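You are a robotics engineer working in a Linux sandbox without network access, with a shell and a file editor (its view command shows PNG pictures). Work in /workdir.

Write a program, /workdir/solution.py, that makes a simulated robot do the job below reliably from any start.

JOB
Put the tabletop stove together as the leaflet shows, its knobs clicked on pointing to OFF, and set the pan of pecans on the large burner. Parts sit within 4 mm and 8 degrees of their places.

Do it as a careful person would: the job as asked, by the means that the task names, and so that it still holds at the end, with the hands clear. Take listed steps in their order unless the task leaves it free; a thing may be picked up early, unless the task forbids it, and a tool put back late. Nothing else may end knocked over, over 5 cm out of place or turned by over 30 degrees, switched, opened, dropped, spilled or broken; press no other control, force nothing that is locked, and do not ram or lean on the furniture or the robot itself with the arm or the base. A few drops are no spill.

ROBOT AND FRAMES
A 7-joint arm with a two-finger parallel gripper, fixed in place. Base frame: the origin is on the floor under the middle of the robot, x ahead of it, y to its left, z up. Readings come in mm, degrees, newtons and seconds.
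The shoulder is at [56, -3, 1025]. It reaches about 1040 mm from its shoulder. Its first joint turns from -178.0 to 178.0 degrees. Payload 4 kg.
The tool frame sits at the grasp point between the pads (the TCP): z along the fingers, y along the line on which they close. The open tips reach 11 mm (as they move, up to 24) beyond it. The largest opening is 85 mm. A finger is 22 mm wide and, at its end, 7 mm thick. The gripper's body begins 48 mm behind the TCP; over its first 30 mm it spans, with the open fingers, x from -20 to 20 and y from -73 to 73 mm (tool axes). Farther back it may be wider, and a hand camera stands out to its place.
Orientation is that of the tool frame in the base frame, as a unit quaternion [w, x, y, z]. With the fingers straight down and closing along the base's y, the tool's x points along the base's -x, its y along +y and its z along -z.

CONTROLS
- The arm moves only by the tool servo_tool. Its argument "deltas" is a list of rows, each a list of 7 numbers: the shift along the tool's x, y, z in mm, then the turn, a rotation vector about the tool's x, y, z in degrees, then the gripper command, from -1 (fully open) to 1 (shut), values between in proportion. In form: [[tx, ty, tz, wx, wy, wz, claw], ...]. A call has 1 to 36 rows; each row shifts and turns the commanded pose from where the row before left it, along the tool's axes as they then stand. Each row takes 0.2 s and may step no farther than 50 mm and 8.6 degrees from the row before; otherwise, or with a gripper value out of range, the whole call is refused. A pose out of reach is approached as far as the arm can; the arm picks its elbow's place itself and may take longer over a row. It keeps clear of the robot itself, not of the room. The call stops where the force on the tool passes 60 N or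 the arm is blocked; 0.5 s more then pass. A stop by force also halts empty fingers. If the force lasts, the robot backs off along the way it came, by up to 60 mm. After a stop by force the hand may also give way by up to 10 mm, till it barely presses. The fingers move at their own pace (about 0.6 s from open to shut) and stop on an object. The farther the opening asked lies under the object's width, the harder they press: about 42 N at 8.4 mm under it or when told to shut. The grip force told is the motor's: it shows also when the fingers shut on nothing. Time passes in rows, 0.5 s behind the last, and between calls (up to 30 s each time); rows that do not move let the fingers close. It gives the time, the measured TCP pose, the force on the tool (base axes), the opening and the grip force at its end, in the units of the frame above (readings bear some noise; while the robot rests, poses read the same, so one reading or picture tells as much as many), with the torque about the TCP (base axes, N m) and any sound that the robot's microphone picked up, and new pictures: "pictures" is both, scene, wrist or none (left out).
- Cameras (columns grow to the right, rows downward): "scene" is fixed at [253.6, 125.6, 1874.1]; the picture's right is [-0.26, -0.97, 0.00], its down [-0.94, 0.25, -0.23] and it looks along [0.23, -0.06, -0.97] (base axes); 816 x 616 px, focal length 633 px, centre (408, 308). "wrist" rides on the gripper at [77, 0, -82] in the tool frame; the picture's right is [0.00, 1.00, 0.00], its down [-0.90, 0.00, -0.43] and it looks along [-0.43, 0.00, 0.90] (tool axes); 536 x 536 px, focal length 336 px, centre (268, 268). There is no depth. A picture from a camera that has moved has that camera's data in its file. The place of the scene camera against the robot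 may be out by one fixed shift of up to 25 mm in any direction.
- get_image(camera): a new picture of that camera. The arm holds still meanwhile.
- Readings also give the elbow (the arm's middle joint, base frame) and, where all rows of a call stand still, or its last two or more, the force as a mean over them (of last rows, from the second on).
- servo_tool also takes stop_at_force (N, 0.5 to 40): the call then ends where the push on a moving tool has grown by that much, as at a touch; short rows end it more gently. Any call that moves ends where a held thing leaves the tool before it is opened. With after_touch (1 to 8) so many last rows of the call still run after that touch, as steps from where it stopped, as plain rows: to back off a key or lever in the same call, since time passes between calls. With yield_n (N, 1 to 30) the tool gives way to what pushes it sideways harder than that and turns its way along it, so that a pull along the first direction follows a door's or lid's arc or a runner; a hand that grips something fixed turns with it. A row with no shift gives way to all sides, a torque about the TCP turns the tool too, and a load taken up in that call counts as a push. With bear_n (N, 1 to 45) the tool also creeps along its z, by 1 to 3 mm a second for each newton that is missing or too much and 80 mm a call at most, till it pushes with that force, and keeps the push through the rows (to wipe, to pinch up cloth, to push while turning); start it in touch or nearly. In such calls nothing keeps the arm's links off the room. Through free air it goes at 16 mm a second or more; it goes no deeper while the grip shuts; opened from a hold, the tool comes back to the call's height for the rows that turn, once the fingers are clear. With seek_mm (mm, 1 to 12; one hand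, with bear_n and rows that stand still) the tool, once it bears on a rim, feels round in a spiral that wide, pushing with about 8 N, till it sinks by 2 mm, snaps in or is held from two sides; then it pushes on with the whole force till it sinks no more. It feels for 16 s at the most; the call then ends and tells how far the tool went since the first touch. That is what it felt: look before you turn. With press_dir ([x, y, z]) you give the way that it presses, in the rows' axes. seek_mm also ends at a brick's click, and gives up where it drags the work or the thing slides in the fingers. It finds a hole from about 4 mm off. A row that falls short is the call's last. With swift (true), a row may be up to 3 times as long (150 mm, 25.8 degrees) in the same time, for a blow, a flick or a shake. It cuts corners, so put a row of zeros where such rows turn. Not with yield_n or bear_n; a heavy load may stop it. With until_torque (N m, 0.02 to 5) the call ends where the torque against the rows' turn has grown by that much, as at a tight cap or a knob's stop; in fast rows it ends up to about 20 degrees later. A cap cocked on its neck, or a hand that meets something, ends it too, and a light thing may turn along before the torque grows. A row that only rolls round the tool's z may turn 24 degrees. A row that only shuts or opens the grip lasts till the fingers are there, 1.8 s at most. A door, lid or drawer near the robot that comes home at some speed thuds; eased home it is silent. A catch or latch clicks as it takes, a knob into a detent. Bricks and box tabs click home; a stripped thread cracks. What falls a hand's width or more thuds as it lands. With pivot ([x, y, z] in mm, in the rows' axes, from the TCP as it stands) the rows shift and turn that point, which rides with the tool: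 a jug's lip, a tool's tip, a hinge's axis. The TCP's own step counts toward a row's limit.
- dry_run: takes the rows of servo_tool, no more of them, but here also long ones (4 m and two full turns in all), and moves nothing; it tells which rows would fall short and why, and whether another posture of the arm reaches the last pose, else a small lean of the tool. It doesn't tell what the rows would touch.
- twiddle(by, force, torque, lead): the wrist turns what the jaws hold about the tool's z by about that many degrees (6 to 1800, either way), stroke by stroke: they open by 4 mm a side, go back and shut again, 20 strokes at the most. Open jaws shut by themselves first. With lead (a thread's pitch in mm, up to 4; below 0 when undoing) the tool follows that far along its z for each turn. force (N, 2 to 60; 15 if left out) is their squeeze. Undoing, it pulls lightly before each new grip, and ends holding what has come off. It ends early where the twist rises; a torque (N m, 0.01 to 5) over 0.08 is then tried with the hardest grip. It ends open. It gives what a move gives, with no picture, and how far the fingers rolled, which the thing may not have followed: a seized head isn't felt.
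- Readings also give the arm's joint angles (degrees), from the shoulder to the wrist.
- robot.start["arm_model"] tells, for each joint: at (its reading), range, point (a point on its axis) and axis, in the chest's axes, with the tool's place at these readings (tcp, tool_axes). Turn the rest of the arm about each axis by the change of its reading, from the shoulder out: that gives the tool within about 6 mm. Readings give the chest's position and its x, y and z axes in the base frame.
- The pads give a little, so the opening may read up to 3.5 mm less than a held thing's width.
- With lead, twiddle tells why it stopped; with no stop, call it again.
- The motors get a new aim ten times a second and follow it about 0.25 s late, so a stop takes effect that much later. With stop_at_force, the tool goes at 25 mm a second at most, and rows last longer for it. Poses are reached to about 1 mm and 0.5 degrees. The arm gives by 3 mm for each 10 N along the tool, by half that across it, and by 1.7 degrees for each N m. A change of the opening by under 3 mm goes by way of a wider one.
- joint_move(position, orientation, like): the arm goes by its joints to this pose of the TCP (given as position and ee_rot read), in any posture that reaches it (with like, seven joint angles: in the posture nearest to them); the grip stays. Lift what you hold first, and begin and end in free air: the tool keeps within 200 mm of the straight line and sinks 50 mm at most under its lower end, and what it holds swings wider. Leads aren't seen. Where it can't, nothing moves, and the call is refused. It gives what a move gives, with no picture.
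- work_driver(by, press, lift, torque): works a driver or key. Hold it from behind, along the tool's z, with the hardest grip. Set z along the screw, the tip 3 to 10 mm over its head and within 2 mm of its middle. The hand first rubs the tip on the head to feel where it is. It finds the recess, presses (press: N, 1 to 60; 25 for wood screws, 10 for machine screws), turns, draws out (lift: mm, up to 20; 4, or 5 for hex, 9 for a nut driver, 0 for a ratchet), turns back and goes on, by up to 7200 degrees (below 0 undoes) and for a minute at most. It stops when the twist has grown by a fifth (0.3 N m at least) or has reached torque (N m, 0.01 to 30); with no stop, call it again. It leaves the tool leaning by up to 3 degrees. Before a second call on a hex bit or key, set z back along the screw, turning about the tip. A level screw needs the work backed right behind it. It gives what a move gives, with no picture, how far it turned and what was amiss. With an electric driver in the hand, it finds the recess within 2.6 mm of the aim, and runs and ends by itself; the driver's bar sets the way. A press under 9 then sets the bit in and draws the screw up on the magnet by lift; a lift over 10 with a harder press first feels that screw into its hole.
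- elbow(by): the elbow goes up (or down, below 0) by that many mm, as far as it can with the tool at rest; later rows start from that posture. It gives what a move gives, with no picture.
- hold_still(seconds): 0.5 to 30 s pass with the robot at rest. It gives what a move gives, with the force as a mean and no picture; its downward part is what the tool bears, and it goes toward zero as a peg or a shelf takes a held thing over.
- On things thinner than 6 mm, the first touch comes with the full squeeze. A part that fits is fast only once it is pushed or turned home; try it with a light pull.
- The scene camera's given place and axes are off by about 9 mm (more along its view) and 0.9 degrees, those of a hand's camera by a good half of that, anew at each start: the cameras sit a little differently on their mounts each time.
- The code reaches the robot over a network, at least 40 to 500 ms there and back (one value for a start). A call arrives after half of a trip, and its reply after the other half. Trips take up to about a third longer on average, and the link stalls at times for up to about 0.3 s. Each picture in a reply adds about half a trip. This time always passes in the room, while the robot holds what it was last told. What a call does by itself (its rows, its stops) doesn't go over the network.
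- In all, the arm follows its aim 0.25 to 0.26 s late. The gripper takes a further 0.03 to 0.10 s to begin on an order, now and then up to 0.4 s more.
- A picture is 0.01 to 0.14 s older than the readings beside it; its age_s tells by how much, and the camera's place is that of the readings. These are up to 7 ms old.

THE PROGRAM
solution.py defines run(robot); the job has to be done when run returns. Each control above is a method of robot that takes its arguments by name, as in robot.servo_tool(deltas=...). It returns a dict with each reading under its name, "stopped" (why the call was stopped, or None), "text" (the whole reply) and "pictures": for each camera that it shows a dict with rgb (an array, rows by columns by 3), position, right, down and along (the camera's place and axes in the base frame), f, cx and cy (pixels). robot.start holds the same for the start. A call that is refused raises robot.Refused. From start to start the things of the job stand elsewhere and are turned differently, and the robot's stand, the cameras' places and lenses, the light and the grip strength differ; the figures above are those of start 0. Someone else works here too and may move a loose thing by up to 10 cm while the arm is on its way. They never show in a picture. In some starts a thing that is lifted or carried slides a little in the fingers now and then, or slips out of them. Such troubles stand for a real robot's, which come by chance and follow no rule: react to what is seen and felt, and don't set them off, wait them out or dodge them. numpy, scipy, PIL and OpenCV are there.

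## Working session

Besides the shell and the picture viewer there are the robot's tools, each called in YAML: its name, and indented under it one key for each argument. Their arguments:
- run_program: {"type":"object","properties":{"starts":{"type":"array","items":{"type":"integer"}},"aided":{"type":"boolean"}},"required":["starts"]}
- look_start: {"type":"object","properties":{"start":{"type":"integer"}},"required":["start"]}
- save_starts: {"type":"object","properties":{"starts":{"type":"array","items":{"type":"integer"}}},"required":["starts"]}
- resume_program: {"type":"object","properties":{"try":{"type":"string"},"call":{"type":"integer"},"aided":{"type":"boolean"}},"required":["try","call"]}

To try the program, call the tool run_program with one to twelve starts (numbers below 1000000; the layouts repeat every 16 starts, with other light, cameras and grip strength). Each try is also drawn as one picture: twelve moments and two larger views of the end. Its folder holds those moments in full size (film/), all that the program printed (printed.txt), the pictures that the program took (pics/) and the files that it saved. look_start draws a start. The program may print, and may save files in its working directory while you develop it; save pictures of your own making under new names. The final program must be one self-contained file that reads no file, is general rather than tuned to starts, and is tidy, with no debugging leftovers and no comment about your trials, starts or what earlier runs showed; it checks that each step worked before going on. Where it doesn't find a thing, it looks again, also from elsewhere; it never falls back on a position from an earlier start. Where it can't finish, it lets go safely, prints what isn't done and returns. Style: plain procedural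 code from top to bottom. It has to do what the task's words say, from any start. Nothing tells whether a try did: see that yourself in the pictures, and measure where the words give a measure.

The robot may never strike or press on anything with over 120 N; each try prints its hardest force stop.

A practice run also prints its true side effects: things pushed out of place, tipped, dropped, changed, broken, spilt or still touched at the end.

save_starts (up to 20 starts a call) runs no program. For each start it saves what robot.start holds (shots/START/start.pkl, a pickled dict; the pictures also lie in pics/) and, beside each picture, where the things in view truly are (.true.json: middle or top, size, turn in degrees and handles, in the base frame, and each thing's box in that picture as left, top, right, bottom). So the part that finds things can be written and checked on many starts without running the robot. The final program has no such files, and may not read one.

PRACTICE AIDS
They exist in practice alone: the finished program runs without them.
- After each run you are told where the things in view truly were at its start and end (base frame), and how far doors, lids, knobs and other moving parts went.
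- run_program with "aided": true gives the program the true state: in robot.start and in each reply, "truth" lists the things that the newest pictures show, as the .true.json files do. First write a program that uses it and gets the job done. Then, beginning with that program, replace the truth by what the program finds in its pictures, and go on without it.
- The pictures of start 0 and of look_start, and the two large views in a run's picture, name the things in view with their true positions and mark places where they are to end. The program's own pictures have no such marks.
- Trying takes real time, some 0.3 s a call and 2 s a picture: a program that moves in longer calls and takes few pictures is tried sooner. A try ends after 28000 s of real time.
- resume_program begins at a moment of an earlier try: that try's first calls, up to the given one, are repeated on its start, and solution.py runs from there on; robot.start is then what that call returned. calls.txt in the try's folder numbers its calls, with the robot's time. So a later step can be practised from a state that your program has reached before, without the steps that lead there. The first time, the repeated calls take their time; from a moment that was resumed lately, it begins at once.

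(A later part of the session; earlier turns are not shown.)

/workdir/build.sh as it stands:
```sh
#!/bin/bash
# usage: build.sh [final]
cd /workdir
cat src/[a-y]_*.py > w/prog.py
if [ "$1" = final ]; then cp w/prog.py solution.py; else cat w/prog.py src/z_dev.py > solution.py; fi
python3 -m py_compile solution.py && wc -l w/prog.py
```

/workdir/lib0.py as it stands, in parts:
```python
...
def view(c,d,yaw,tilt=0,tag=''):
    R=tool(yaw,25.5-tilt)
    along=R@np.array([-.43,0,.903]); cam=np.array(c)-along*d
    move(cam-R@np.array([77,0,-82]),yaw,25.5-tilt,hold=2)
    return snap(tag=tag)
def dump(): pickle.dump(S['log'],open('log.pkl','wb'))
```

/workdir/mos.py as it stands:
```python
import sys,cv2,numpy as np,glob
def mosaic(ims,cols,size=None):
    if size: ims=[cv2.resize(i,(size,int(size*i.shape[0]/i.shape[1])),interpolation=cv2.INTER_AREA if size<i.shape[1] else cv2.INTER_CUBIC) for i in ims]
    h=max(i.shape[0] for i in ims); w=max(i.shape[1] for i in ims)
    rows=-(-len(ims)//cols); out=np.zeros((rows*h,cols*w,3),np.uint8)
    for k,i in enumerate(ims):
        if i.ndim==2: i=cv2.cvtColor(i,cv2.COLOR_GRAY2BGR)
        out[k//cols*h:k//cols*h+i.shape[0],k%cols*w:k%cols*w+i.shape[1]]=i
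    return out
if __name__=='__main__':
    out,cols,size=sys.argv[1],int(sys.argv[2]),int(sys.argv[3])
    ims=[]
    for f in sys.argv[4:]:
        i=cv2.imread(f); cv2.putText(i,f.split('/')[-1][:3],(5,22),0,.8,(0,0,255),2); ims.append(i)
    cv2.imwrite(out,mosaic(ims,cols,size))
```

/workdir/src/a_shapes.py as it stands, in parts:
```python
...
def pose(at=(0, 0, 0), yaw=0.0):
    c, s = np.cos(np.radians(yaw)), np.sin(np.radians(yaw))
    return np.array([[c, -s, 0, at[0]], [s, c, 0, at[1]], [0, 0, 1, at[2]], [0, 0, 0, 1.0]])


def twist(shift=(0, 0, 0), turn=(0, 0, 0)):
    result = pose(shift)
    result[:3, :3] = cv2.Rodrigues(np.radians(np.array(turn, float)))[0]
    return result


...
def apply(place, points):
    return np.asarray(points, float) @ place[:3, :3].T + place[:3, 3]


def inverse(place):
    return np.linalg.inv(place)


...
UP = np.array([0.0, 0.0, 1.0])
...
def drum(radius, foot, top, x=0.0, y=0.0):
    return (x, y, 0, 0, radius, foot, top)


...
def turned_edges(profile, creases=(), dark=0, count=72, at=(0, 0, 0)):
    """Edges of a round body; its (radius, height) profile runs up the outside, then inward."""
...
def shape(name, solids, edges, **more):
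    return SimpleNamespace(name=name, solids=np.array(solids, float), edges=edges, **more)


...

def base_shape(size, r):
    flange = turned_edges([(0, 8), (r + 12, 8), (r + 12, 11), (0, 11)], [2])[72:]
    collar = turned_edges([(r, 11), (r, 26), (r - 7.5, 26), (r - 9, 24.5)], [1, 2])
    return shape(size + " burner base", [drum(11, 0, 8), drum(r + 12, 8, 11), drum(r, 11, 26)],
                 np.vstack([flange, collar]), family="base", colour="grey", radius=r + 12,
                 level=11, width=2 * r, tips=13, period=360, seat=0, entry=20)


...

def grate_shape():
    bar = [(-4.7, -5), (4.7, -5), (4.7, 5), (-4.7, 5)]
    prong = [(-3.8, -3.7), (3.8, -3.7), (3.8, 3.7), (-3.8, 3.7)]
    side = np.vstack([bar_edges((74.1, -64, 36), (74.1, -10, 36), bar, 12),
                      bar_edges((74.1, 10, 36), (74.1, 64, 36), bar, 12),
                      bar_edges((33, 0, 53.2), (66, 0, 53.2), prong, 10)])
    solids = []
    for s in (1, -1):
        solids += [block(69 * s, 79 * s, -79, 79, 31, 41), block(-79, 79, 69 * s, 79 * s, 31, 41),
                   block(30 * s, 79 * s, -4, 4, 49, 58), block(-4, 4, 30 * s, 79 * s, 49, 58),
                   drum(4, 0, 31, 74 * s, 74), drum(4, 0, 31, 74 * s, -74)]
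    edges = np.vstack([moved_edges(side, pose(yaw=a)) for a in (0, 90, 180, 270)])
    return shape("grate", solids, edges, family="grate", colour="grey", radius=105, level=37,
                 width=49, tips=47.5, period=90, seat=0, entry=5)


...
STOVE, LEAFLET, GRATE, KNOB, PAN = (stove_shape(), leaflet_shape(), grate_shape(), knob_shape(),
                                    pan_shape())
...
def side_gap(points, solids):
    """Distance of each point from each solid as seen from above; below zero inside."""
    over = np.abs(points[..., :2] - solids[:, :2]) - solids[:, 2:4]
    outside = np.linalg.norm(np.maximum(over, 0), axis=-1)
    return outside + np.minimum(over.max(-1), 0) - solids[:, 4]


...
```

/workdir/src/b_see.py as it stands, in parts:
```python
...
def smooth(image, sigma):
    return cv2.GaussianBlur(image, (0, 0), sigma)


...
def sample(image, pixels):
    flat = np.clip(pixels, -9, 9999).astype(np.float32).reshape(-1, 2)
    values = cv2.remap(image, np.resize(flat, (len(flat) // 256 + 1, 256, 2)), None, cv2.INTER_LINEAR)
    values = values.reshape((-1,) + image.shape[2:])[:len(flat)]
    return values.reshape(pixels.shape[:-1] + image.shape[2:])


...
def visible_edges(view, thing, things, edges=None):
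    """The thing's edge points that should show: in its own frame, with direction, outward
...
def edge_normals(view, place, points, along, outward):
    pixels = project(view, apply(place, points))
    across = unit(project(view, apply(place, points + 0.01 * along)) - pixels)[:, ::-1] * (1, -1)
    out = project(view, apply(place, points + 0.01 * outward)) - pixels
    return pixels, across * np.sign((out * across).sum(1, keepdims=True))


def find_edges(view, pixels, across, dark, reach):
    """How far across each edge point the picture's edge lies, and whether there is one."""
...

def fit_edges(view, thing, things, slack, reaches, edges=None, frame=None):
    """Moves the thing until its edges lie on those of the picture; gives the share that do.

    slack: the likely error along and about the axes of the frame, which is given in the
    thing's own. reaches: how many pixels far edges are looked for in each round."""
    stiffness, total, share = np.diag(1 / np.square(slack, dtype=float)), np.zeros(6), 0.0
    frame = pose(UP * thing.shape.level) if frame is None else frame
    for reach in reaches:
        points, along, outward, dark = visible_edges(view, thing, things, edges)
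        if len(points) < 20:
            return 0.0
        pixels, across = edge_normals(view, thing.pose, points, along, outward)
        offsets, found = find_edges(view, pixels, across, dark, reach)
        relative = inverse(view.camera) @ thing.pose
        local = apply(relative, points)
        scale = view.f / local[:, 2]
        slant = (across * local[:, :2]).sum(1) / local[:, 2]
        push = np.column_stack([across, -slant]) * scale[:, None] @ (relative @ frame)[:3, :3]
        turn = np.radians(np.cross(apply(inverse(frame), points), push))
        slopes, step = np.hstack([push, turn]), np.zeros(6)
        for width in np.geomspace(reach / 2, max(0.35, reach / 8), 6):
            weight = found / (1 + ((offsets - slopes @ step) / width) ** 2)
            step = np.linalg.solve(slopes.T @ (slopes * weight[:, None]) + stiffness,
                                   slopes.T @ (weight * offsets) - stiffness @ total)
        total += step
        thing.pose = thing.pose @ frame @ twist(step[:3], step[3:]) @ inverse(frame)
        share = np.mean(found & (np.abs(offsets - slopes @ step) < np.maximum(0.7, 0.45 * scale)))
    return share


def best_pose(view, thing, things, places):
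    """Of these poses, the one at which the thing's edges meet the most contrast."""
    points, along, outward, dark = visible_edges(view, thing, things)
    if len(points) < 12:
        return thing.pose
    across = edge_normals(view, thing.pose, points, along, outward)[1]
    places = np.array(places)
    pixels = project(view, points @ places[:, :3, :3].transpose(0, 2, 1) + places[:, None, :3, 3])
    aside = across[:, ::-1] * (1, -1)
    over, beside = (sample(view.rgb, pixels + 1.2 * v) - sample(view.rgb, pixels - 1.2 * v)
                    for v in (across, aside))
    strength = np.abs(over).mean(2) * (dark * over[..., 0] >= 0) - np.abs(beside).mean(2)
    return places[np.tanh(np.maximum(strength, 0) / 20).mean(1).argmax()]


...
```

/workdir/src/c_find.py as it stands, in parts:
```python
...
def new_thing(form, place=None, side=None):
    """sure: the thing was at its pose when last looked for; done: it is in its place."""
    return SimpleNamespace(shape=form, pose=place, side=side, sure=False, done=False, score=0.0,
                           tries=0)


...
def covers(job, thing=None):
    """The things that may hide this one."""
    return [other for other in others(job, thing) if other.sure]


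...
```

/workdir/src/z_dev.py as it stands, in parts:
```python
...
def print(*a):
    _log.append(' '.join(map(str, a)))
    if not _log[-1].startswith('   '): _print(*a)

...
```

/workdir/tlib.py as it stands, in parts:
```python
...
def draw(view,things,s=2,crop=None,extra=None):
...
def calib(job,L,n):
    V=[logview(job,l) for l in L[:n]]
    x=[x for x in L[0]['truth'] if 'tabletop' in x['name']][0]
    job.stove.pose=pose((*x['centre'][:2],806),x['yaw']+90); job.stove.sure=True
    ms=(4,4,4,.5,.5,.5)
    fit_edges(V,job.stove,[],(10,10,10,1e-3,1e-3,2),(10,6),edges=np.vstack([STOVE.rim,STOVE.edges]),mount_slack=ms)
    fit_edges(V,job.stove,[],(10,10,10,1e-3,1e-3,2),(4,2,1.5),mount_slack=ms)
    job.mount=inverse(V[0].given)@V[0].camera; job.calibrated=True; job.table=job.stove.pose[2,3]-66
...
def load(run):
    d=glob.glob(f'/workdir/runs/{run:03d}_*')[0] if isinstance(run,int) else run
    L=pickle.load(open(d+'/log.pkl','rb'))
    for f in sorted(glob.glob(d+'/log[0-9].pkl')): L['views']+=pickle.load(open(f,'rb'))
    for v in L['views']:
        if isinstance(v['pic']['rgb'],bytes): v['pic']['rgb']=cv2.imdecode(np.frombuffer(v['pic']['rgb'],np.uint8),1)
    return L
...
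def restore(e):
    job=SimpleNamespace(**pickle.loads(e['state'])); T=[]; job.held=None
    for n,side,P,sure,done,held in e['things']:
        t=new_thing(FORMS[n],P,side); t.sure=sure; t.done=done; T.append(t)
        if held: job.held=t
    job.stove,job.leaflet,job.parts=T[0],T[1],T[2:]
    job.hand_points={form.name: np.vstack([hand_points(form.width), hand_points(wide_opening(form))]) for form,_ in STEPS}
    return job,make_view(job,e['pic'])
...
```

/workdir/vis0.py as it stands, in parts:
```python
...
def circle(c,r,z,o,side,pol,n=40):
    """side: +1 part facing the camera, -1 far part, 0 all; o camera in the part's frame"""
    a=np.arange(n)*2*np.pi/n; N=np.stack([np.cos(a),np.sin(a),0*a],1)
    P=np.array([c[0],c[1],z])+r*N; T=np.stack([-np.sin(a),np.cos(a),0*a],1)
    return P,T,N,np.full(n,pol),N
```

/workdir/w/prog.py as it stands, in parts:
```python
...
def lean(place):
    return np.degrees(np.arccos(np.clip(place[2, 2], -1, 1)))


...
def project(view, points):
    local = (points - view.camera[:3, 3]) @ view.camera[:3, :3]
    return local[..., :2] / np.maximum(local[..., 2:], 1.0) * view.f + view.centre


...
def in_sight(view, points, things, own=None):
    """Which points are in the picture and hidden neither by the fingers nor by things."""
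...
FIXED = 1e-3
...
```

```bash
cd /workdir && cat > mkdrop.py <<'E'
from tlib import *
import glob
S=[]
for d in sorted(glob.glob('runs/01[6-9]_*')):
    try: V=load(d)['views']
    except Exception: continue
    for i,v in enumerate(V):
        if 'drop' in v and i+4<len(V):
            S.append(dict(run=d[5:],i=i,drop=v['drop'],views=V[i:i+5]))
for k,s in enumerate(S):
    for v in s['views']: v['pic']['rgb']=cv2.imencode('.png',v['pic']['rgb'])[1].tobytes()
    pickle.dump(s,open(f'w/drop{k:03d}.pkl','wb'))
print(len(S))
E
cat >> tlib.py <<'E'
def drop(k):
    s=pickle.load(open(f'/workdir/w/drop{k:03d}.pkl','rb'))
    for v in s['views']: v['pic']['rgb']=cv2.imdecode(np.frombuffer(v['pic']['rgb'],np.uint8),1)
    return s
NDROP=len(glob.glob('/workdir/w/drop???.pkl'))
E
python3 mkdrop.py; cat > t_dv.py <<'E'
from tlib import *
ims=[]
for k in range(NDROP):
    s=drop(k); idx,t,mode=s['drop']
    if t['tilt']==0 and t['centre'][2]<760: continue
    for j in (1,2):
        job,v=restore(s['views'][j]); uv=project(v,np.array(t['centre'],float)); 
        im=cv2.getRectSubPix(np.clip(v.rgb,0,255).astype(np.uint8)[...,::-1].copy(),(150,150),tuple(map(float,uv))); im=cv2.resize(im,(200,200),interpolation=cv2.INTER_CUBIC)
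        cv2.putText(im,f"{k} {t['name'][:5]}{t['name'][-4:]} {t['tilt']}",(2,12),0,.45,(0,255,0)); ims.append(im)
cv2.imwrite('w/o.png',mosaic(ims,8,200))
E
python3 t_dv.py
```

```text
30
```

View /workdir/w/o.png

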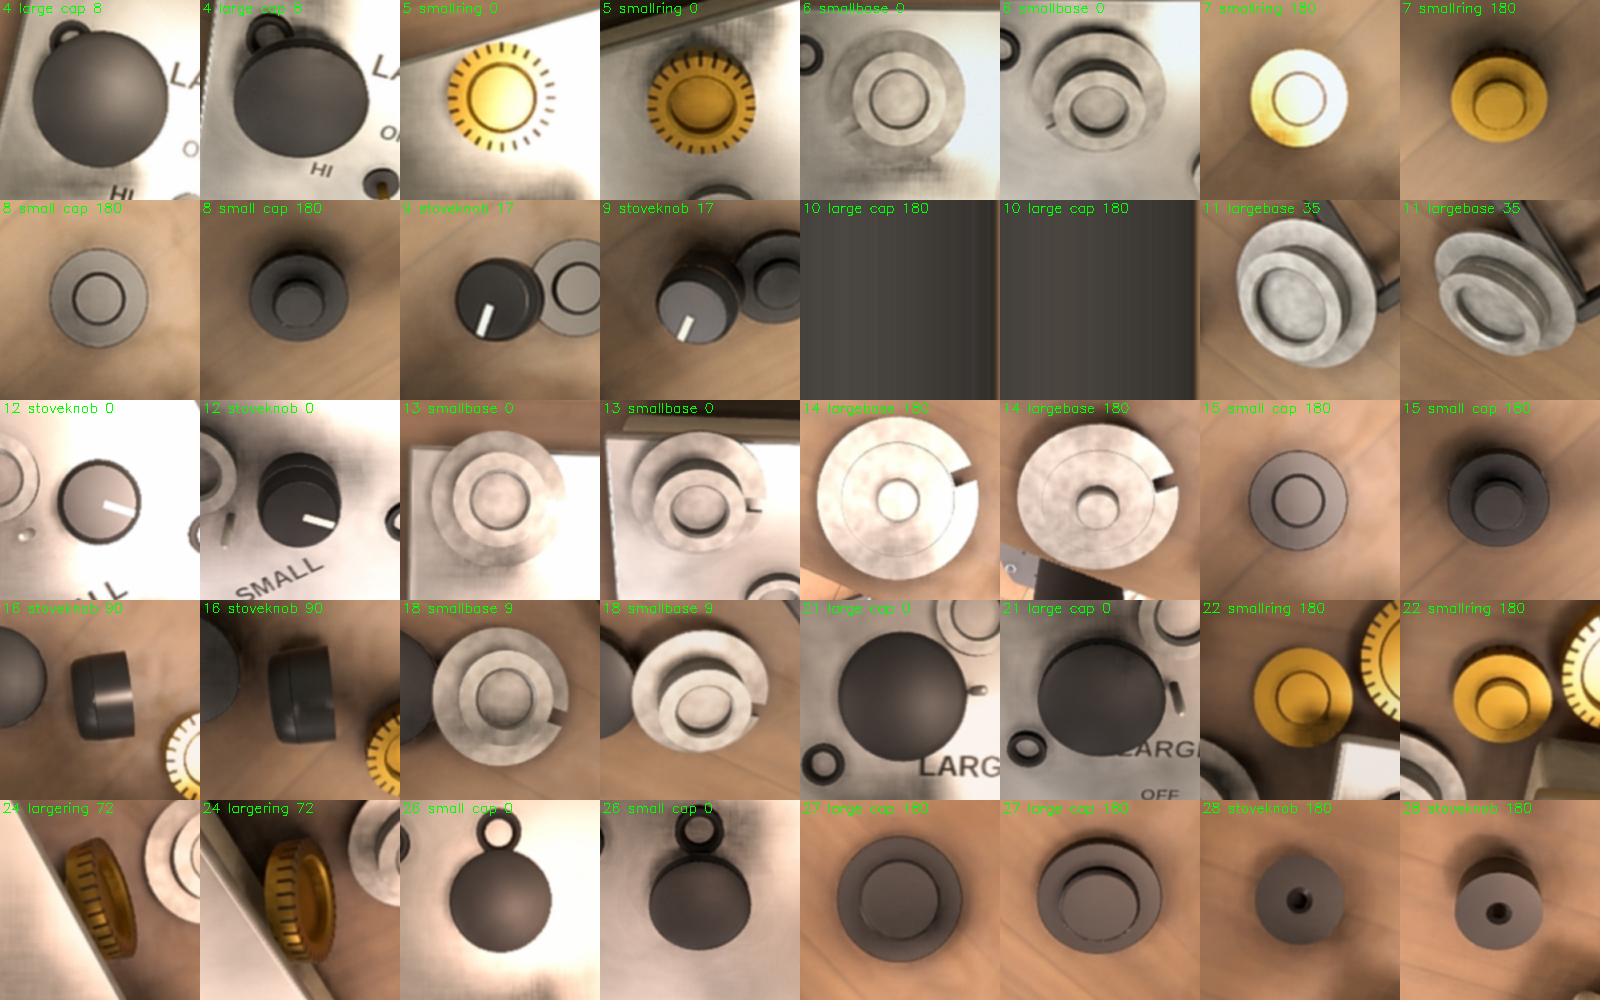

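```bash
cd /workdir && cp -r src src_bak2 && python3 - <<'E'
import re
s=open('src/a_shapes.py').read()
a=s.index('def base_shape'); b=s.index('def grate_shape')
s=s[:a]+'''def boss_edges(r, height):
    return turned_edges([(0, 0), (r - 1.5, 0), (r, 1.5), (r, height)], [1], count=48)


def base_shape(size, r):
    flange = turned_edges([(0, 8), (r + 12, 8), (r + 12, 11), (0, 11)], [1, 2])
    collar = turned_edges([(r, 11), (r, 26), (r - 7.5, 26), (r - 9, 24.5)], [1, 2])
    return shape(size + " burner base", [drum(11, 0, 8), drum(r + 12, 8, 11), drum(r, 11, 26)],
                 np.vstack([boss_edges(11, 8), flange, collar]), family="base", colour="grey",
                 radius=r + 12, level=11, width=2 * r, tips=13, period=360, seat=0, entry=20)


def ring_shape(size, r):
    profile = [(0, 5.5), (r - 0.2, 5.5), (r, 17.8), (r - 7.5, 18), (r - 9, 16.5)]
    return shape(size + " flame ring", [drum(r - 10, 0, 6), drum(r, 6, 18)],
                 np.vstack([boss_edges(r - 10, 5.5), turned_edges(profile, [1, 2, 3])]),
                 family="ring", colour="gold", radius=r, level=15, width=2 * r, tips=7,
                 period=0, seat=20, entry=6)


def cap_shape(size, r):
    disc = turned_edges([(0, 6.4), (r, 6.4), (r, 13.4), (0, 15)], [1, 2], dark=1)
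    return shape(size + " burner cap", [drum(r - 11, 0, 6), drum(r, 6, 14)],
                 np.vstack([boss_edges(r - 11, 6.4), disc]), family="cap", colour="grey",
                 radius=r, level=11, width=2 * r, tips=5, period=0, seat=32, entry=6)


def knob_shape():
    profile = [(0, 0), (18.75, 0), (18.55, 17), (17.1, 22.8), (15.55, 24), (0, 24)]
    bore = turned_edges([(3.5, 2), (5.5, 0), (18, 0)], [1], count=24)
    return shape("knob", [drum(19, 0, 17), drum(15.5, 17, 24)],
                 np.vstack([bore, turned_edges(profile, [1, 4], dark=1)]), family="knob",
                 colour="grey", radius=19, level=13, width=38, tips=5, period=360, seat=3, entry=15)


'''+s[b:]
open('src/a_shapes.py','w').write(s)

s=open('src/b_see.py').read()
a=s.index('def fit_edges'); b=s.index('def best_pose')
s=s[:a]+'''def edge_misses(view, thing, things, edges, frame, reach):
    """A row for each edge point that should show: how it moves in the picture with the frame,
    how far off the picture's edge lies, whether there is one, and the pixels to a mm."""
    points, along, outward, dark = visible_edges(view, thing, things, edges)
    if len(points) < 20:
        return np.zeros((0, 9))
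    pixels, across = edge_normals(view, thing.pose, points, along, outward)
    relative = inverse(view.camera) @ thing.pose
    local = apply(relative, points)
    scale = view.f / local[:, 2]
    slant = (across * local[:, :2]).sum(1) / local[:, 2]
    push = np.column_stack([across, -slant]) * scale[:, None] @ (relative @ frame)[:3, :3]
    turn = np.radians(np.cross(apply(inverse(frame), points), push))
    return np.column_stack([push, turn, *find_edges(view, pixels, across, dark, reach), scale])


def fit_edges(views, thing, things, slack, reaches, edges=None, frame=None):
    """Moves the thing until its edges lie on those of the pictures, and scores the fit.

    slack: the likely error along and about the axes of the frame, which is given in the
    thing's own. reaches: how many pixels far edges are looked for in each round."""
    stiffness, total = np.diag(1 / np.square(slack, dtype=float)), np.zeros(6)
    frame = pose(UP * thing.shape.level) if frame is None else frame
    for reach in reaches:
        rows = np.vstack([edge_misses(view, thing, things, edges, frame, reach) for view in views])
        slopes, (offsets, found, scale), step = rows[:, :6], rows[:, 6:].T, np.zeros(6)
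        for width in np.geomspace(reach / 2, max(0.35, reach / 8), 6):
            weight = found / (1 + ((offsets - slopes @ step) / width) ** 2)
            step = np.linalg.solve(slopes.T @ (slopes * weight[:, None]) + stiffness,
                                   slopes.T @ (weight * offsets) - stiffness @ total)
        total += step
        thing.pose = thing.pose @ frame @ twist(step[:3], step[3:]) @ inverse(frame)
        thing.hits = np.sum(found * (np.abs(offsets - slopes @ step) < np.maximum(0.7, 0.45 * scale)))
        thing.score = thing.hits / max(len(rows), 1)
    return thing.score


'''+s[b:]
open('src/b_see.py','w').write(s)
for f in ('src/c_find.py','src/e_job.py'):
    s=open(f).read()
    s=s.replace('fit_edges(view,','fit_edges([view],')
    s=re.sub(r'\w+\.score = fit_edges','fit_edges',s)
    open(f,'w').write(s)
E
grep -n "fit_edges" src/[c-e]*.py; ./build.sh
cat > t_fall.py <<'E'
from tlib import *
import time
def doubled(v): return np.stack([v[...,0]**2-v[...,1]**2, 2*v[...,0]*v[...,1]],-1)
def edge_field(view, things, K=4.0, sig=1.3):
    slope=np.stack(np.gradient(view.rgb,axis=(1,0)),-1)
    field=smooth(doubled(slope).mean(2)/((slope**2).sum(3).mean(2)+K**2)[...,None],sig)
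    fresh=view.free.copy()
    for thing in things:
        if thing.shape.edges is not None:
            e=np.vstack([STOVE.rim,STOVE.edges]) if thing.shape is STOVE else None
            for x,y in project(view,apply(thing.pose,visible_edges(view,thing,things,e)[0])):
                cv2.circle(fresh,(round(x),round(y)),3,0,-1)
    return field*fresh[...,None]
def attitudes(form,step):
    out=[]
    for tilt in np.arange(0,181,step):
        n=max(1,round(360*np.sin(np.radians(tilt))/step))
        out+=[pose(yaw=a)@twist(turn=(0,tilt,0))@pose(-UP*form.solids[:,6].max()/2) for a in np.arange(n)*360/n]
    return out
def lie_scores(view,field,form,middles,lies):
    mid=middles.mean(0); S=np.zeros((len(lies),len(middles)),np.float32)
    for i,lie in enumerate(lies):
        place=pose(mid)@lie
        free=view.free; view.free=np.ones_like(free)
        points,along,outward,_=(v[::2] for v in visible_edges(view,new_thing(form,place),[]))
        view.free=free
        if len(points)<5: continue
        across=edge_normals(view,place,points,along,outward)[1]
        F=sample(field,project(view,middles[:,None]+apply(lie,points)))
        S[i]=((F*doubled(across)).sum(2)).sum(1)/np.sqrt(len(points))
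    return S
if __name__=='__main__':
  for k in (map(int,sys.argv[1:]) if len(sys.argv)>1 else range(NDROP)):
    s=drop(k); idx,t,mode=s['drop']; c=np.array(t['centre'],float)
    job,v=restore(s['views'][0]); part=job.parts[idx]; form=part.shape
    t0=time.time()
    things=covers(job,part); field=edge_field(v,things)
    g=np.mgrid[-140:141:3.,-140:141:3.,:1].reshape(3,-1).T+part.pose[:3,3]
    g[:,2]=job.table+12+66*(side_gap(apply(inverse(job.stove.pose),g)[:,None],STOVE.solids[:1])[:,0]<0)
    S=lie_scores(v,field,form,g,attitudes(form,30)).max(0); out=[]
    for _ in range(4):
        j=S.argmax(); d=np.linalg.norm(project(v,g[j])-project(v,c)); out.append(f"{S[j]:.1f}{'*' if d<15 else ' '}({d:.0f})"); S[np.linalg.norm(g-g[j],axis=1)<35]=0
    print(k,form.name,t['tilt'],c,*out,round(time.time()-t0,1))
E
python3 t_fall.py
```

```text
src/c_find.py:88:            fit_edges([view], stove, [], slack, (16, 8), edges=STOVE.rim)
src/c_find.py:89:            fit_edges([view], stove, [], slack, (4, 3, 2))
src/c_find.py:98:    fit_edges([view], seen, things, slack, (8, 5), np.vstack([STOVE.rim, STOVE.edges]))
src/c_find.py:99:    fit_edges([view], seen, things, slack, (4, 3, 2, 1.5))
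src/c_find.py:123:    share = fit_edges([view], part, things, slack, (3, 2, 1.5))
src/c_find.py:125:        share = fit_edges([view], part, things, slack[:5] + [5], (2, 1.5))
src/e_job.py:183:        fit_edges([view], fit, things, slack, (5, 3, 2, 1.5),
src/e_job.py:237:        fit_edges([view], fit, things, slack, (5, 3, 2, 1.5))
1327 w/prog.py
0 small burner base 0 [1006.    1.  753.] 5.8*(1) 4.0 (203) 3.6 (224) 3.5 (227) 5.1
1 small burner cap 0 [ 536. -362.  747.] 5.5*(2) 3.2 (117) 3.0 (124) 3.0 (115) 3.4
2 knob 0 [ 493. -282.  752.] 4.6*(2) 3.2 (152) 2.8 (161) 2.5 (60) 3.3
3 large burner base 0 [566. 256. 753.] 6.5*(2) 3.1 (116) 3.1 (90) 3.0 (90) 5.8
4 large burner cap 8 [457. 113. 816.] 4.1*(2) 3.2 (102) 3.0 (129) 2.9 (98) 4.2
5 small flame ring 0 [ 627. -150.  815.] 3.5*(6) 3.3 (77) 3.1 (28) 3.0 (135) 6.0
6 small burner base 0 [572.   1. 819.] 4.9*(1) 3.7 (142) 3.6 (90) 2.6 (121) 6.3
7 small flame ring 180 [ 459. -406.  749.] 5.8*(1) 3.4 (162) 3.4 (148) 2.1 (83) 5.3
8 small burner cap 180 [ 408. -298.  747.] 5.1*(1) 3.3 (182) 2.9 (188) 2.4 (178) 3.8
9 knob 17 [ 426. -265.  757.] 3.4*(1) 2.9 (135) 2.5 (139) 2.4 (129) 3.6
10 large burner cap 180 [333. 361. 747.] 0.0 (2883) 0.0 (2883) 0.0 (2883) 0.0 (2883) 0.2
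11 large burner base 35 [521. 367. 768.] 6.1*(3) 3.8 (136) 3.7 (159) 3.5 (124) 5.7
12 knob 0 [ 522. -267.  818.] 5.6*(2) 3.6 (54) 2.4 (185) 1.8 (159) 3.2
13 small burner base 0 [628.  21. 819.] 4.3*(2) 3.7 (87) 2.3 (146) 2.3 (135) 5.4
14 large burner base 180 [402. 159. 753.] 5.2*(1) 3.1 (87) 3.0 (119) 2.9 (154) 5.2
15 small burner cap 180 [ 520. -447.  747.] 4.8*(2) 3.4 (87) 3.2 (115) 3.1 (129) 3.5
16 knob 90 [ 496. -498.  759.] 2.9 (33) 2.4*(6) 1.8 (82) 1.5 (209) 3.3
17 large burner base 0 [545. 141. 753.] 6.1*(2) 3.4 (86) 3.1 (115) 2.9 (145) 5.0
18 small burner base 9 [500. 243. 754.] 6.4*(2) 3.2 (122) 2.3 (41) 2.2 (107) 5.8
19 large flame ring 0 [637.  40. 749.] 4.7*(7) 4.4 (58) 4.3 (87) 4.3 (119) 5.0
20 small burner cap 0 [ 353. -407.  747.] 4.7*(1) 2.7 (107) 2.7 (74) 2.7 (86) 3.7
21 large burner cap 0 [462.  10. 813.] 4.2*(1) 2.1 (58) 1.9 (147) 1.6 (46) 3.3
22 small flame ring 180 [611.  91. 749.] 4.9*(1) 3.0 (57) 2.8 (68) 2.8 (94) 5.2
23 knob 0 [492. 108. 752.] 3.2 (58) 3.1 (111) 3.0*(1) 2.8 (164) 3.4
24 large flame ring 72 [ 473. -247.  768.] 2.9 (57) 2.8 (141) 2.8 (17) 2.7 (140) 4.9
25 small burner base 0 [ 737. -184.  753.] 6.1*(1) 4.2 (123) 4.0 (132) 3.5 (107) 5.4
26 small burner cap 0 [551. -63. 813.] 4.1*(1) 3.2 (100) 3.0 (135) 2.5 (155) 4.0
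27 large burner cap 180 [392. 351. 747.] 4.6*(2) 2.5 (105) 2.3 (86) 2.0 (103) 4.1
28 knob 180 [643. 210. 752.] 3.7 (80) 3.6 (192) 3.6 (145) 3.5 (150) 3.7
29 large burner base 0 [587. 208. 753.] 6.1*(1) 3.8 (109) 3.8 (49) 3.7 (170) 6.5
```

```bash
cd /workdir && cat > t_fall1.py <<'E'
from t_fall import *
ims=[]
for k in map(int,sys.argv[1:]):
    s=drop(k); idx,t,mode=s['drop']; c=np.array(t['centre'],float)
    job,v=restore(s['views'][0]); part=job.parts[idx]; form=part.shape
    things=covers(job,part); field=edge_field(v,things)
    g=np.mgrid[-140:141:3.,-140:141:3.,:1].reshape(3,-1).T+part.pose[:3,3]
    g[:,2]=job.table+12+66*(side_gap(apply(inverse(job.stove.pose),g)[:,None],STOVE.solids[:1])[:,0]<0)
    S=lie_scores(v,field,form,g,attitudes(form,30)).max(0)
    im=draw(v,[],1); cv2.circle(im,tuple(map(int,project(v,c))),25,(0,255,0))
    for n in range(4):
        j=S.argmax(); cv2.putText(im,str(n),tuple(map(int,project(v,g[j]))),0,.6,(255,0,0),2); S[np.linalg.norm(g-g[j],axis=1)<35]=0
    ims+=[im,np.repeat((np.linalg.norm(field,axis=2)*255).astype(np.uint8)[...,None],3,2),np.repeat((v.colours[form.colour]*255).astype(np.uint8)[...,None],3,2)]
cv2.imwrite('w/o.png',mosaic(ims,6,330))
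E
python3 t_fall1.py 16 23 24 28 5 19
```

```text
(no output)
```

View /workdir/w/o.png

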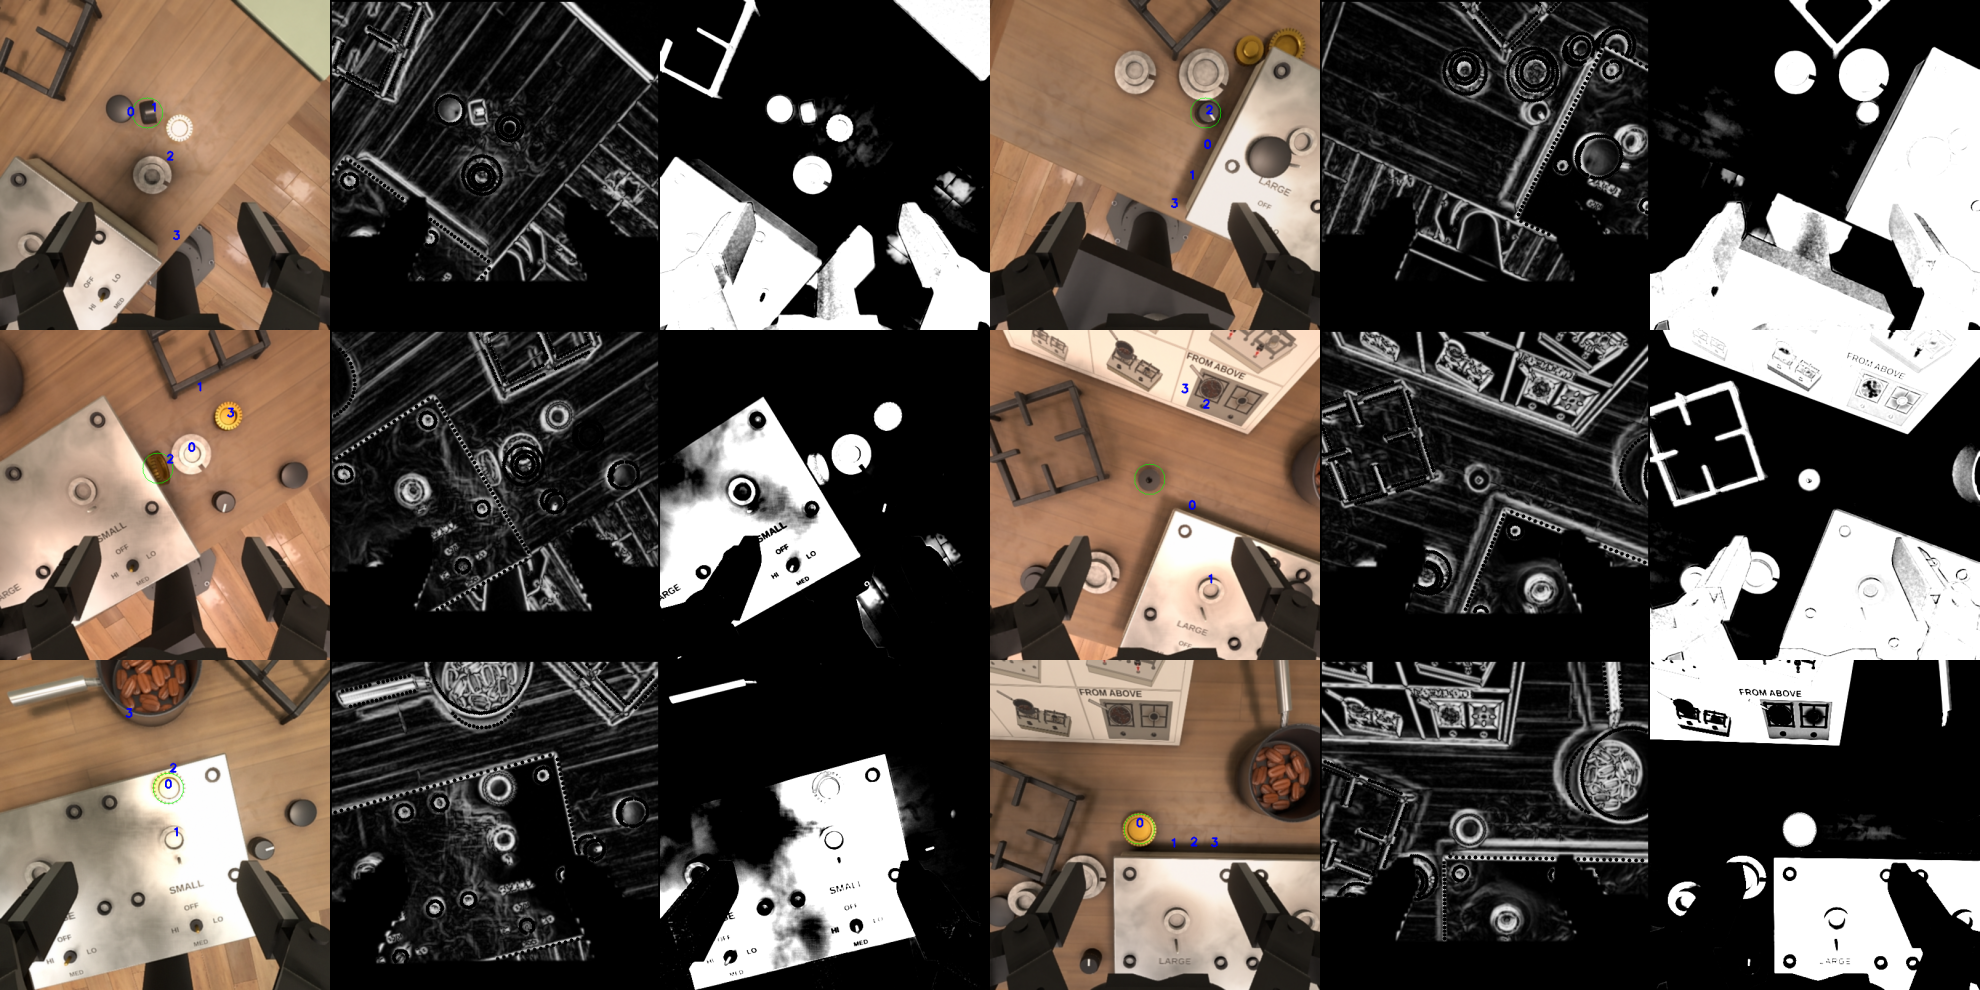

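```bash
cd /workdir && cat > t_fall2.py <<'E'
from t_fall import *
def stage1(job,v,part):
    form=part.shape
    things=covers(job,part); field=edge_field(v,things)
    g=np.mgrid[-140:141:3.,-140:141:3.,:1].reshape(3,-1).T+part.pose[:3,3]
    g[:,2]=job.table+10+66*(side_gap(apply(inverse(job.stove.pose),g)[:,None],STOVE.solids[:1])[:,0]<0)
    w=sample(smooth(v.colours[form.colour],6),project(v,g))*(1+in_sight(v,g-4*UP,things))/2
    g,w=g[w>.2],w[w>.2]
    if not len(g): return []
    S=lie_scores(v,field,form,g,attitudes(form,30)).max(0)*w; out=[]
    for _ in range(3):
        j=S.argmax(); out.append((S[j],g[j])); S[np.linalg.norm(g-g[j],axis=1)<35]=0
    return out
if __name__=='__main__':
  for k in (map(int,sys.argv[1:]) if len(sys.argv)>1 else range(NDROP)):
    s=drop(k); idx,t,mode=s['drop']; c=np.array(t['centre'],float)
    job,v=restore(s['views'][0]); part=job.parts[idx]; t0=time.time()
    out=[f"{S:.1f}{'*' if (d:=np.linalg.norm(project(v,g)-project(v,c)))<20 else ' '}({d:.0f})" for S,g in stage1(job,v,part)]
    print(k,part.shape.name,t['tilt'],c,*out,round(time.time()-t0,1))
E
cat > t_fall3.py <<'E'
from t_fall import *
rng=np.random.default_rng(0)
def stage2(job,views,part,spot):
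    form=part.shape; things=covers(job,part); lies=attitudes(form,20)
    g=np.mgrid[-12:13:3.,-12:13:3.,-9:60:3.].reshape(3,-1).T+spot
    S=sum(lie_scores(v,edge_field(v,things,sig=2),form,g,lies) for v in views)
    fits=[]
    for i in np.argsort(-S.max(1))[:8]:
        f=new_thing(form,pose(g[S[i].argmax()])@lies[i]); fit_edges(views,f,things,(4,4,4,10,10,FIXED),(6,4,3,2,1.5)); fits.append(f)
    return sorted(fits,key=lambda f:-f.hits*f.score)
ims=[]
for k in (map(int,sys.argv[1:]) if len(sys.argv)>1 else range(NDROP)):
    s=drop(k); idx,t,mode=s['drop']; c=np.array(t['centre'],float)
    R=[restore(e) for e in s['views'][2:5]]; job=R[0][0]; part=job.parts[idx]; t0=time.time(); V=[r[1] for r in R]
    spot=c+rng.normal(0,3,3); spot[2]=job.table+10+66*(c[2]>805)
    F=stage2(job,V,part,spot); f=F[0]; mid=apply(f.pose,UP*part.shape.solids[:,6].max()/2)
    alt=[q for q in F if q.pose[:3,2]@f.pose[:3,2]<.9]
    print(k,part.shape.name,t['tilt'],f'-> {lean(f.pose):.0f} sc {f.score:.2f} hits {f.hits:.0f} err',(mid-c).round(1),'alt',[(round(lean(q.pose)),round(q.score,2),int(q.hits)) for q in alt[:1]],round(time.time()-t0,1))
    if len(sys.argv)>1: ims+=[draw(v,[f],2,f) for v in V]
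if ims: cv2.imwrite('w/o.png',mosaic(ims,6,300))
E
(python3 t_fall2.py > w/f2.txt &) ; python3 t_fall3.py; cat w/f2.txt
```

```text
0 small burner base 0 -> 4 sc 0.72 hits 84 err [ 0.4  0.2 -0.4] alt [(179, np.float64(0.54), 62)] 3.4
1 small burner cap 0 -> 2 sc 0.69 hits 189 err [-0.1 -0.7 -0.1] alt [(177, np.float64(0.45), 186)] 10.0
2 knob 0 -> 0 sc 0.69 hits 228 err [-0.2 -0.8 -0.6] alt [(179, np.float64(0.41), 150)] 8.7
3 large burner base 0 -> 0 sc 0.70 hits 439 err [ 0.4 -1.2  0. ] alt [(39, np.float64(0.23), 137)] 12.7
4 large burner cap 8 -> 10 sc 0.72 hits 187 err [ 0.  -0.6 -0.6] alt [(170, np.float64(0.44), 178)] 8.6
5 small flame ring 0 -> 1 sc 0.83 hits 422 err [ 0.3 -0.8 -0. ] alt [(174, np.float64(0.41), 144)] 9.9
6 small burner base 0 -> 0 sc 0.67 hits 432 err [0.2 0.2 0. ] alt [(177, np.float64(0.48), 171)] 10.9
7 small flame ring 180 -> 178 sc 0.69 hits 296 err [ 0.5 -0.2 -0.5] alt [(0, np.float64(0.63), 319)] 9.9
8 small burner cap 180 -> 180 sc 0.72 hits 296 err [ 0.7 -0.1  1.7] alt [(0, np.float64(0.78), 212)] 8.9
9 knob 17 -> 16 sc 0.73 hits 219 err [0.2 0.1 0.4] alt [(175, np.float64(0.36), 124)] 7.7
10 large burner cap 180 -> 179 sc 0.63 hits 173 err [ 0.4 -0.1  1.6] alt [(1, np.float64(0.71), 126)] 6.7
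11 large burner base 35 -> 37 sc 0.33 hits 201 err [ 1.2 -0.2 -3.9] alt [(7, np.float64(0.25), 136)] 14.4
12 knob 0 -> 0 sc 0.85 hits 271 err [-0.8  0.9  0.1] alt [(166, np.float64(0.42), 144)] 9.8
13 small burner base 0 -> 0 sc 0.79 hits 506 err [-0.1  0.3  0.4] alt [(175, np.float64(0.47), 165)] 13.0
14 large burner base 180 -> 180 sc 0.67 hits 237 err [-0.3  1.1  0.4] alt [(1, np.float64(0.39), 251)] 11.9
15 small burner cap 180 -> 179 sc 0.79 hits 318 err [0.  0.8 1.9] alt [(0, np.float64(0.84), 223)] 8.1
16 knob 90 -> 89 sc 0.73 hits 209 err [ 0.1 -1.3 -0.5] alt [(16, np.float64(0.25), 84)] 7.6
17 large burner base 0 -> 0 sc 0.76 hits 492 err [ 0.7 -0.9 -0.3] alt [(40, np.float64(0.26), 159)] 13.2
18 small burner base 9 -> 9 sc 0.82 hits 526 err [ 0.8 -0.4  0.2] alt [(172, np.float64(0.53), 187)] 14.0
19 large flame ring 0 -> 0 sc 0.81 hits 395 err [ 0.2 -0.5 -0.3] alt [(175, np.float64(0.33), 135)] 10.9
20 small burner cap 0 -> 1 sc 0.71 hits 198 err [ 1.1 -0.4 -0.2] alt [(179, np.float64(0.48), 201)] 8.4
21 large burner cap 0 -> 0 sc 0.75 hits 203 err [ 0.8 -0.8 -0.2] alt [(180, np.float64(0.47), 195)] 8.9
22 small flame ring 180 -> 179 sc 0.75 hits 259 err [ 0.8 -0.8 -0.7] alt [(0, np.float64(0.67), 273)] 11.2
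23 knob 0 -> 0 sc 0.71 hits 203 err [ 1.2 -0.4 -0.1] alt [(174, np.float64(0.43), 135)] 8.8
24 large flame ring 72 -> 76 sc 0.35 hits 123 err [-2.9  1.7  4.4] alt [(104, np.float64(0.36), 104)] 11.5
25 small burner base 0 -> 0 sc 0.70 hits 418 err [-1.1  0.1 -0.6] alt [(38, np.float64(0.29), 175)] 14.3
26 small burner cap 0 -> 3 sc 0.69 hits 187 err [-0.7  0.4 -0. ] alt [(178, np.float64(0.43), 178)] 10.8
27 large burner cap 180 -> 180 sc 0.74 hits 303 err [-0.6  0.3  1.9] alt [(0, np.float64(0.82), 220)] 10.6
28 knob 180 -> 179 sc 0.81 hits 304 err [-0.3  0.9  0.5] alt [(16, np.float64(0.4), 132)] 9.6
29 large burner base 0 -> 0 sc 0.76 hits 460 err [-0.7  0.3  0.3] alt [(36, np.float64(0.26), 151)] 15.1
0 small burner base 0 [1006.    1.  753.] 5.5*(2) 2.0 (171) 1.9 (83) 2.7
1 small burner cap 0 [ 536. -362.  747.] 5.6*(1) 1.9 (182) 1.7 (227) 2.3
2 knob 0 [ 493. -282.  752.] 5.4*(2) 3.4 (151) 2.9 (158) 2.4
3 large burner base 0 [566. 256. 753.] 6.7*(1) 2.0 (131) 1.9 (161) 2.7
4 large burner cap 8 [457. 113. 816.] 4.0*(2) 2.6 (50) 2.4 (129) 4.6
5 small flame ring 0 [ 627. -150.  815.] 3.3*(6) 1.9 (56) 1.6 (50) 3.3
6 small burner base 0 [572.   1. 819.] 4.9*(1) 3.0 (130) 2.0 (63) 5.2
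7 small flame ring 180 [ 459. -406.  749.] 5.7*(1) 0.0 (24) 0.0 (24) 1.1
8 small burner cap 180 [ 408. -298.  747.] 5.0*(1) 1.8 (138) 1.7 (140) 1.6
9 knob 17 [ 426. -265.  757.] 3.5*(3) 2.9 (134) 2.8 (104) 1.8
10 large burner cap 180 [333. 361. 747.] 0.0 (531) 0.0 (531) 0.0 (531) 0.3
11 large burner base 35 [521. 367. 768.] 5.8*(3) 2.2 (163) 2.2 (178) 2.0
12 knob 0 [ 522. -267.  818.] 6.0*(2) 1.7 (56) 1.6 (138) 3.7
13 small burner base 0 [628.  21. 819.] 4.1*(1) 2.1 (108) 1.8 (162) 3.9
14 large burner base 180 [402. 159. 753.] 5.1*(1) 2.8 (91) 2.8 (127) 3.2
15 small burner cap 180 [ 520. -447.  747.] 4.8*(1) 1.7 (129) 1.7 (151) 1.7
16 knob 90 [ 496. -498.  759.] 2.3*(4) 1.1 (47) 0.7 (92) 1.1
17 large burner base 0 [545. 141. 753.] 6.3*(2) 1.6 (107) 1.5 (90) 2.7
18 small burner base 9 [500. 243. 754.] 6.4*(2) 1.1 (106) 0.9 (33) 2.1
19 large flame ring 0 [637.  40. 749.] 4.8*(7) 3.0 (181) 2.7 (206) 2.7
20 small burner cap 0 [ 353. -407.  747.] 5.0*(1) 1.7 (123) 1.6 (217) 1.9
21 large burner cap 0 [462.  10. 813.] 4.2*(1) 1.6 (41) 1.2 (129) 3.6
22 small flame ring 180 [611.  91. 749.] 4.1*(1) 2.8 (139) 2.2 (56) 2.2
23 knob 0 [492. 108. 752.] 4.0*(1) 2.6 (193) 2.5 (201) 2.1
24 large flame ring 72 [ 473. -247.  768.] 2.6 (136) 2.5*(1) 1.8 (27) 2.7
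25 small burner base 0 [ 737. -184.  753.] 5.9*(1) 2.2 (155) 2.1 (148) 2.0
26 small burner cap 0 [551. -63. 813.] 4.2*(1) 2.0 (153) 1.9 (85) 3.7
27 large burner cap 180 [392. 351. 747.] 4.6*(2) 1.9 (120) 1.5 (106) 1.3
28 knob 180 [643. 210. 752.] 3.8 (143) 3.6 (165) 3.3 (153) 1.7
29 large burner base 0 [587. 208. 753.] 6.2*(1) 1.8 (119) 1.7 (140) 2.5
```

```bash
cd /workdir && python3 t_fall3.py 7 22 8 15 11 24 14 16
```

```text
7 small flame ring 180 -> 179 sc 0.69 hits 299 err [ 0.6 -0.3 -0.3] alt [(0, np.float64(0.64), 321)] 10.5
22 small flame ring 180 -> 179 sc 0.74 hits 257 err [ 0.8 -0.8 -0.8] alt [(0, np.float64(0.66), 271)] 8.7
8 small burner cap 180 -> 180 sc 0.72 hits 295 err [ 0.6 -0.2  1.7] alt [(1, np.float64(0.75), 205)] 8.1
15 small burner cap 180 -> 179 sc 0.79 hits 319 err [0.  0.8 1.9] alt [(0, np.float64(0.86), 229)] 9.1
11 large burner base 35 -> 35 sc 0.74 hits 462 err [-0.1 -0.2 -0.3] alt [(144, np.float64(0.41), 170)] 10.9
24 large flame ring 72 -> 76 sc 0.37 hits 130 err [-2.3  2.   3.4] alt [(104, np.float64(0.38), 107)] 10.3
14 large burner base 180 -> 180 sc 0.67 hits 237 err [-0.3  1.   0.4] alt [(1, np.float64(0.38), 247)] 12.5
16 knob 90 -> 89 sc 0.71 hits 204 err [ 0.1 -1.3 -0.5] alt [(169, np.float64(0.21), 76)] 9.0
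```

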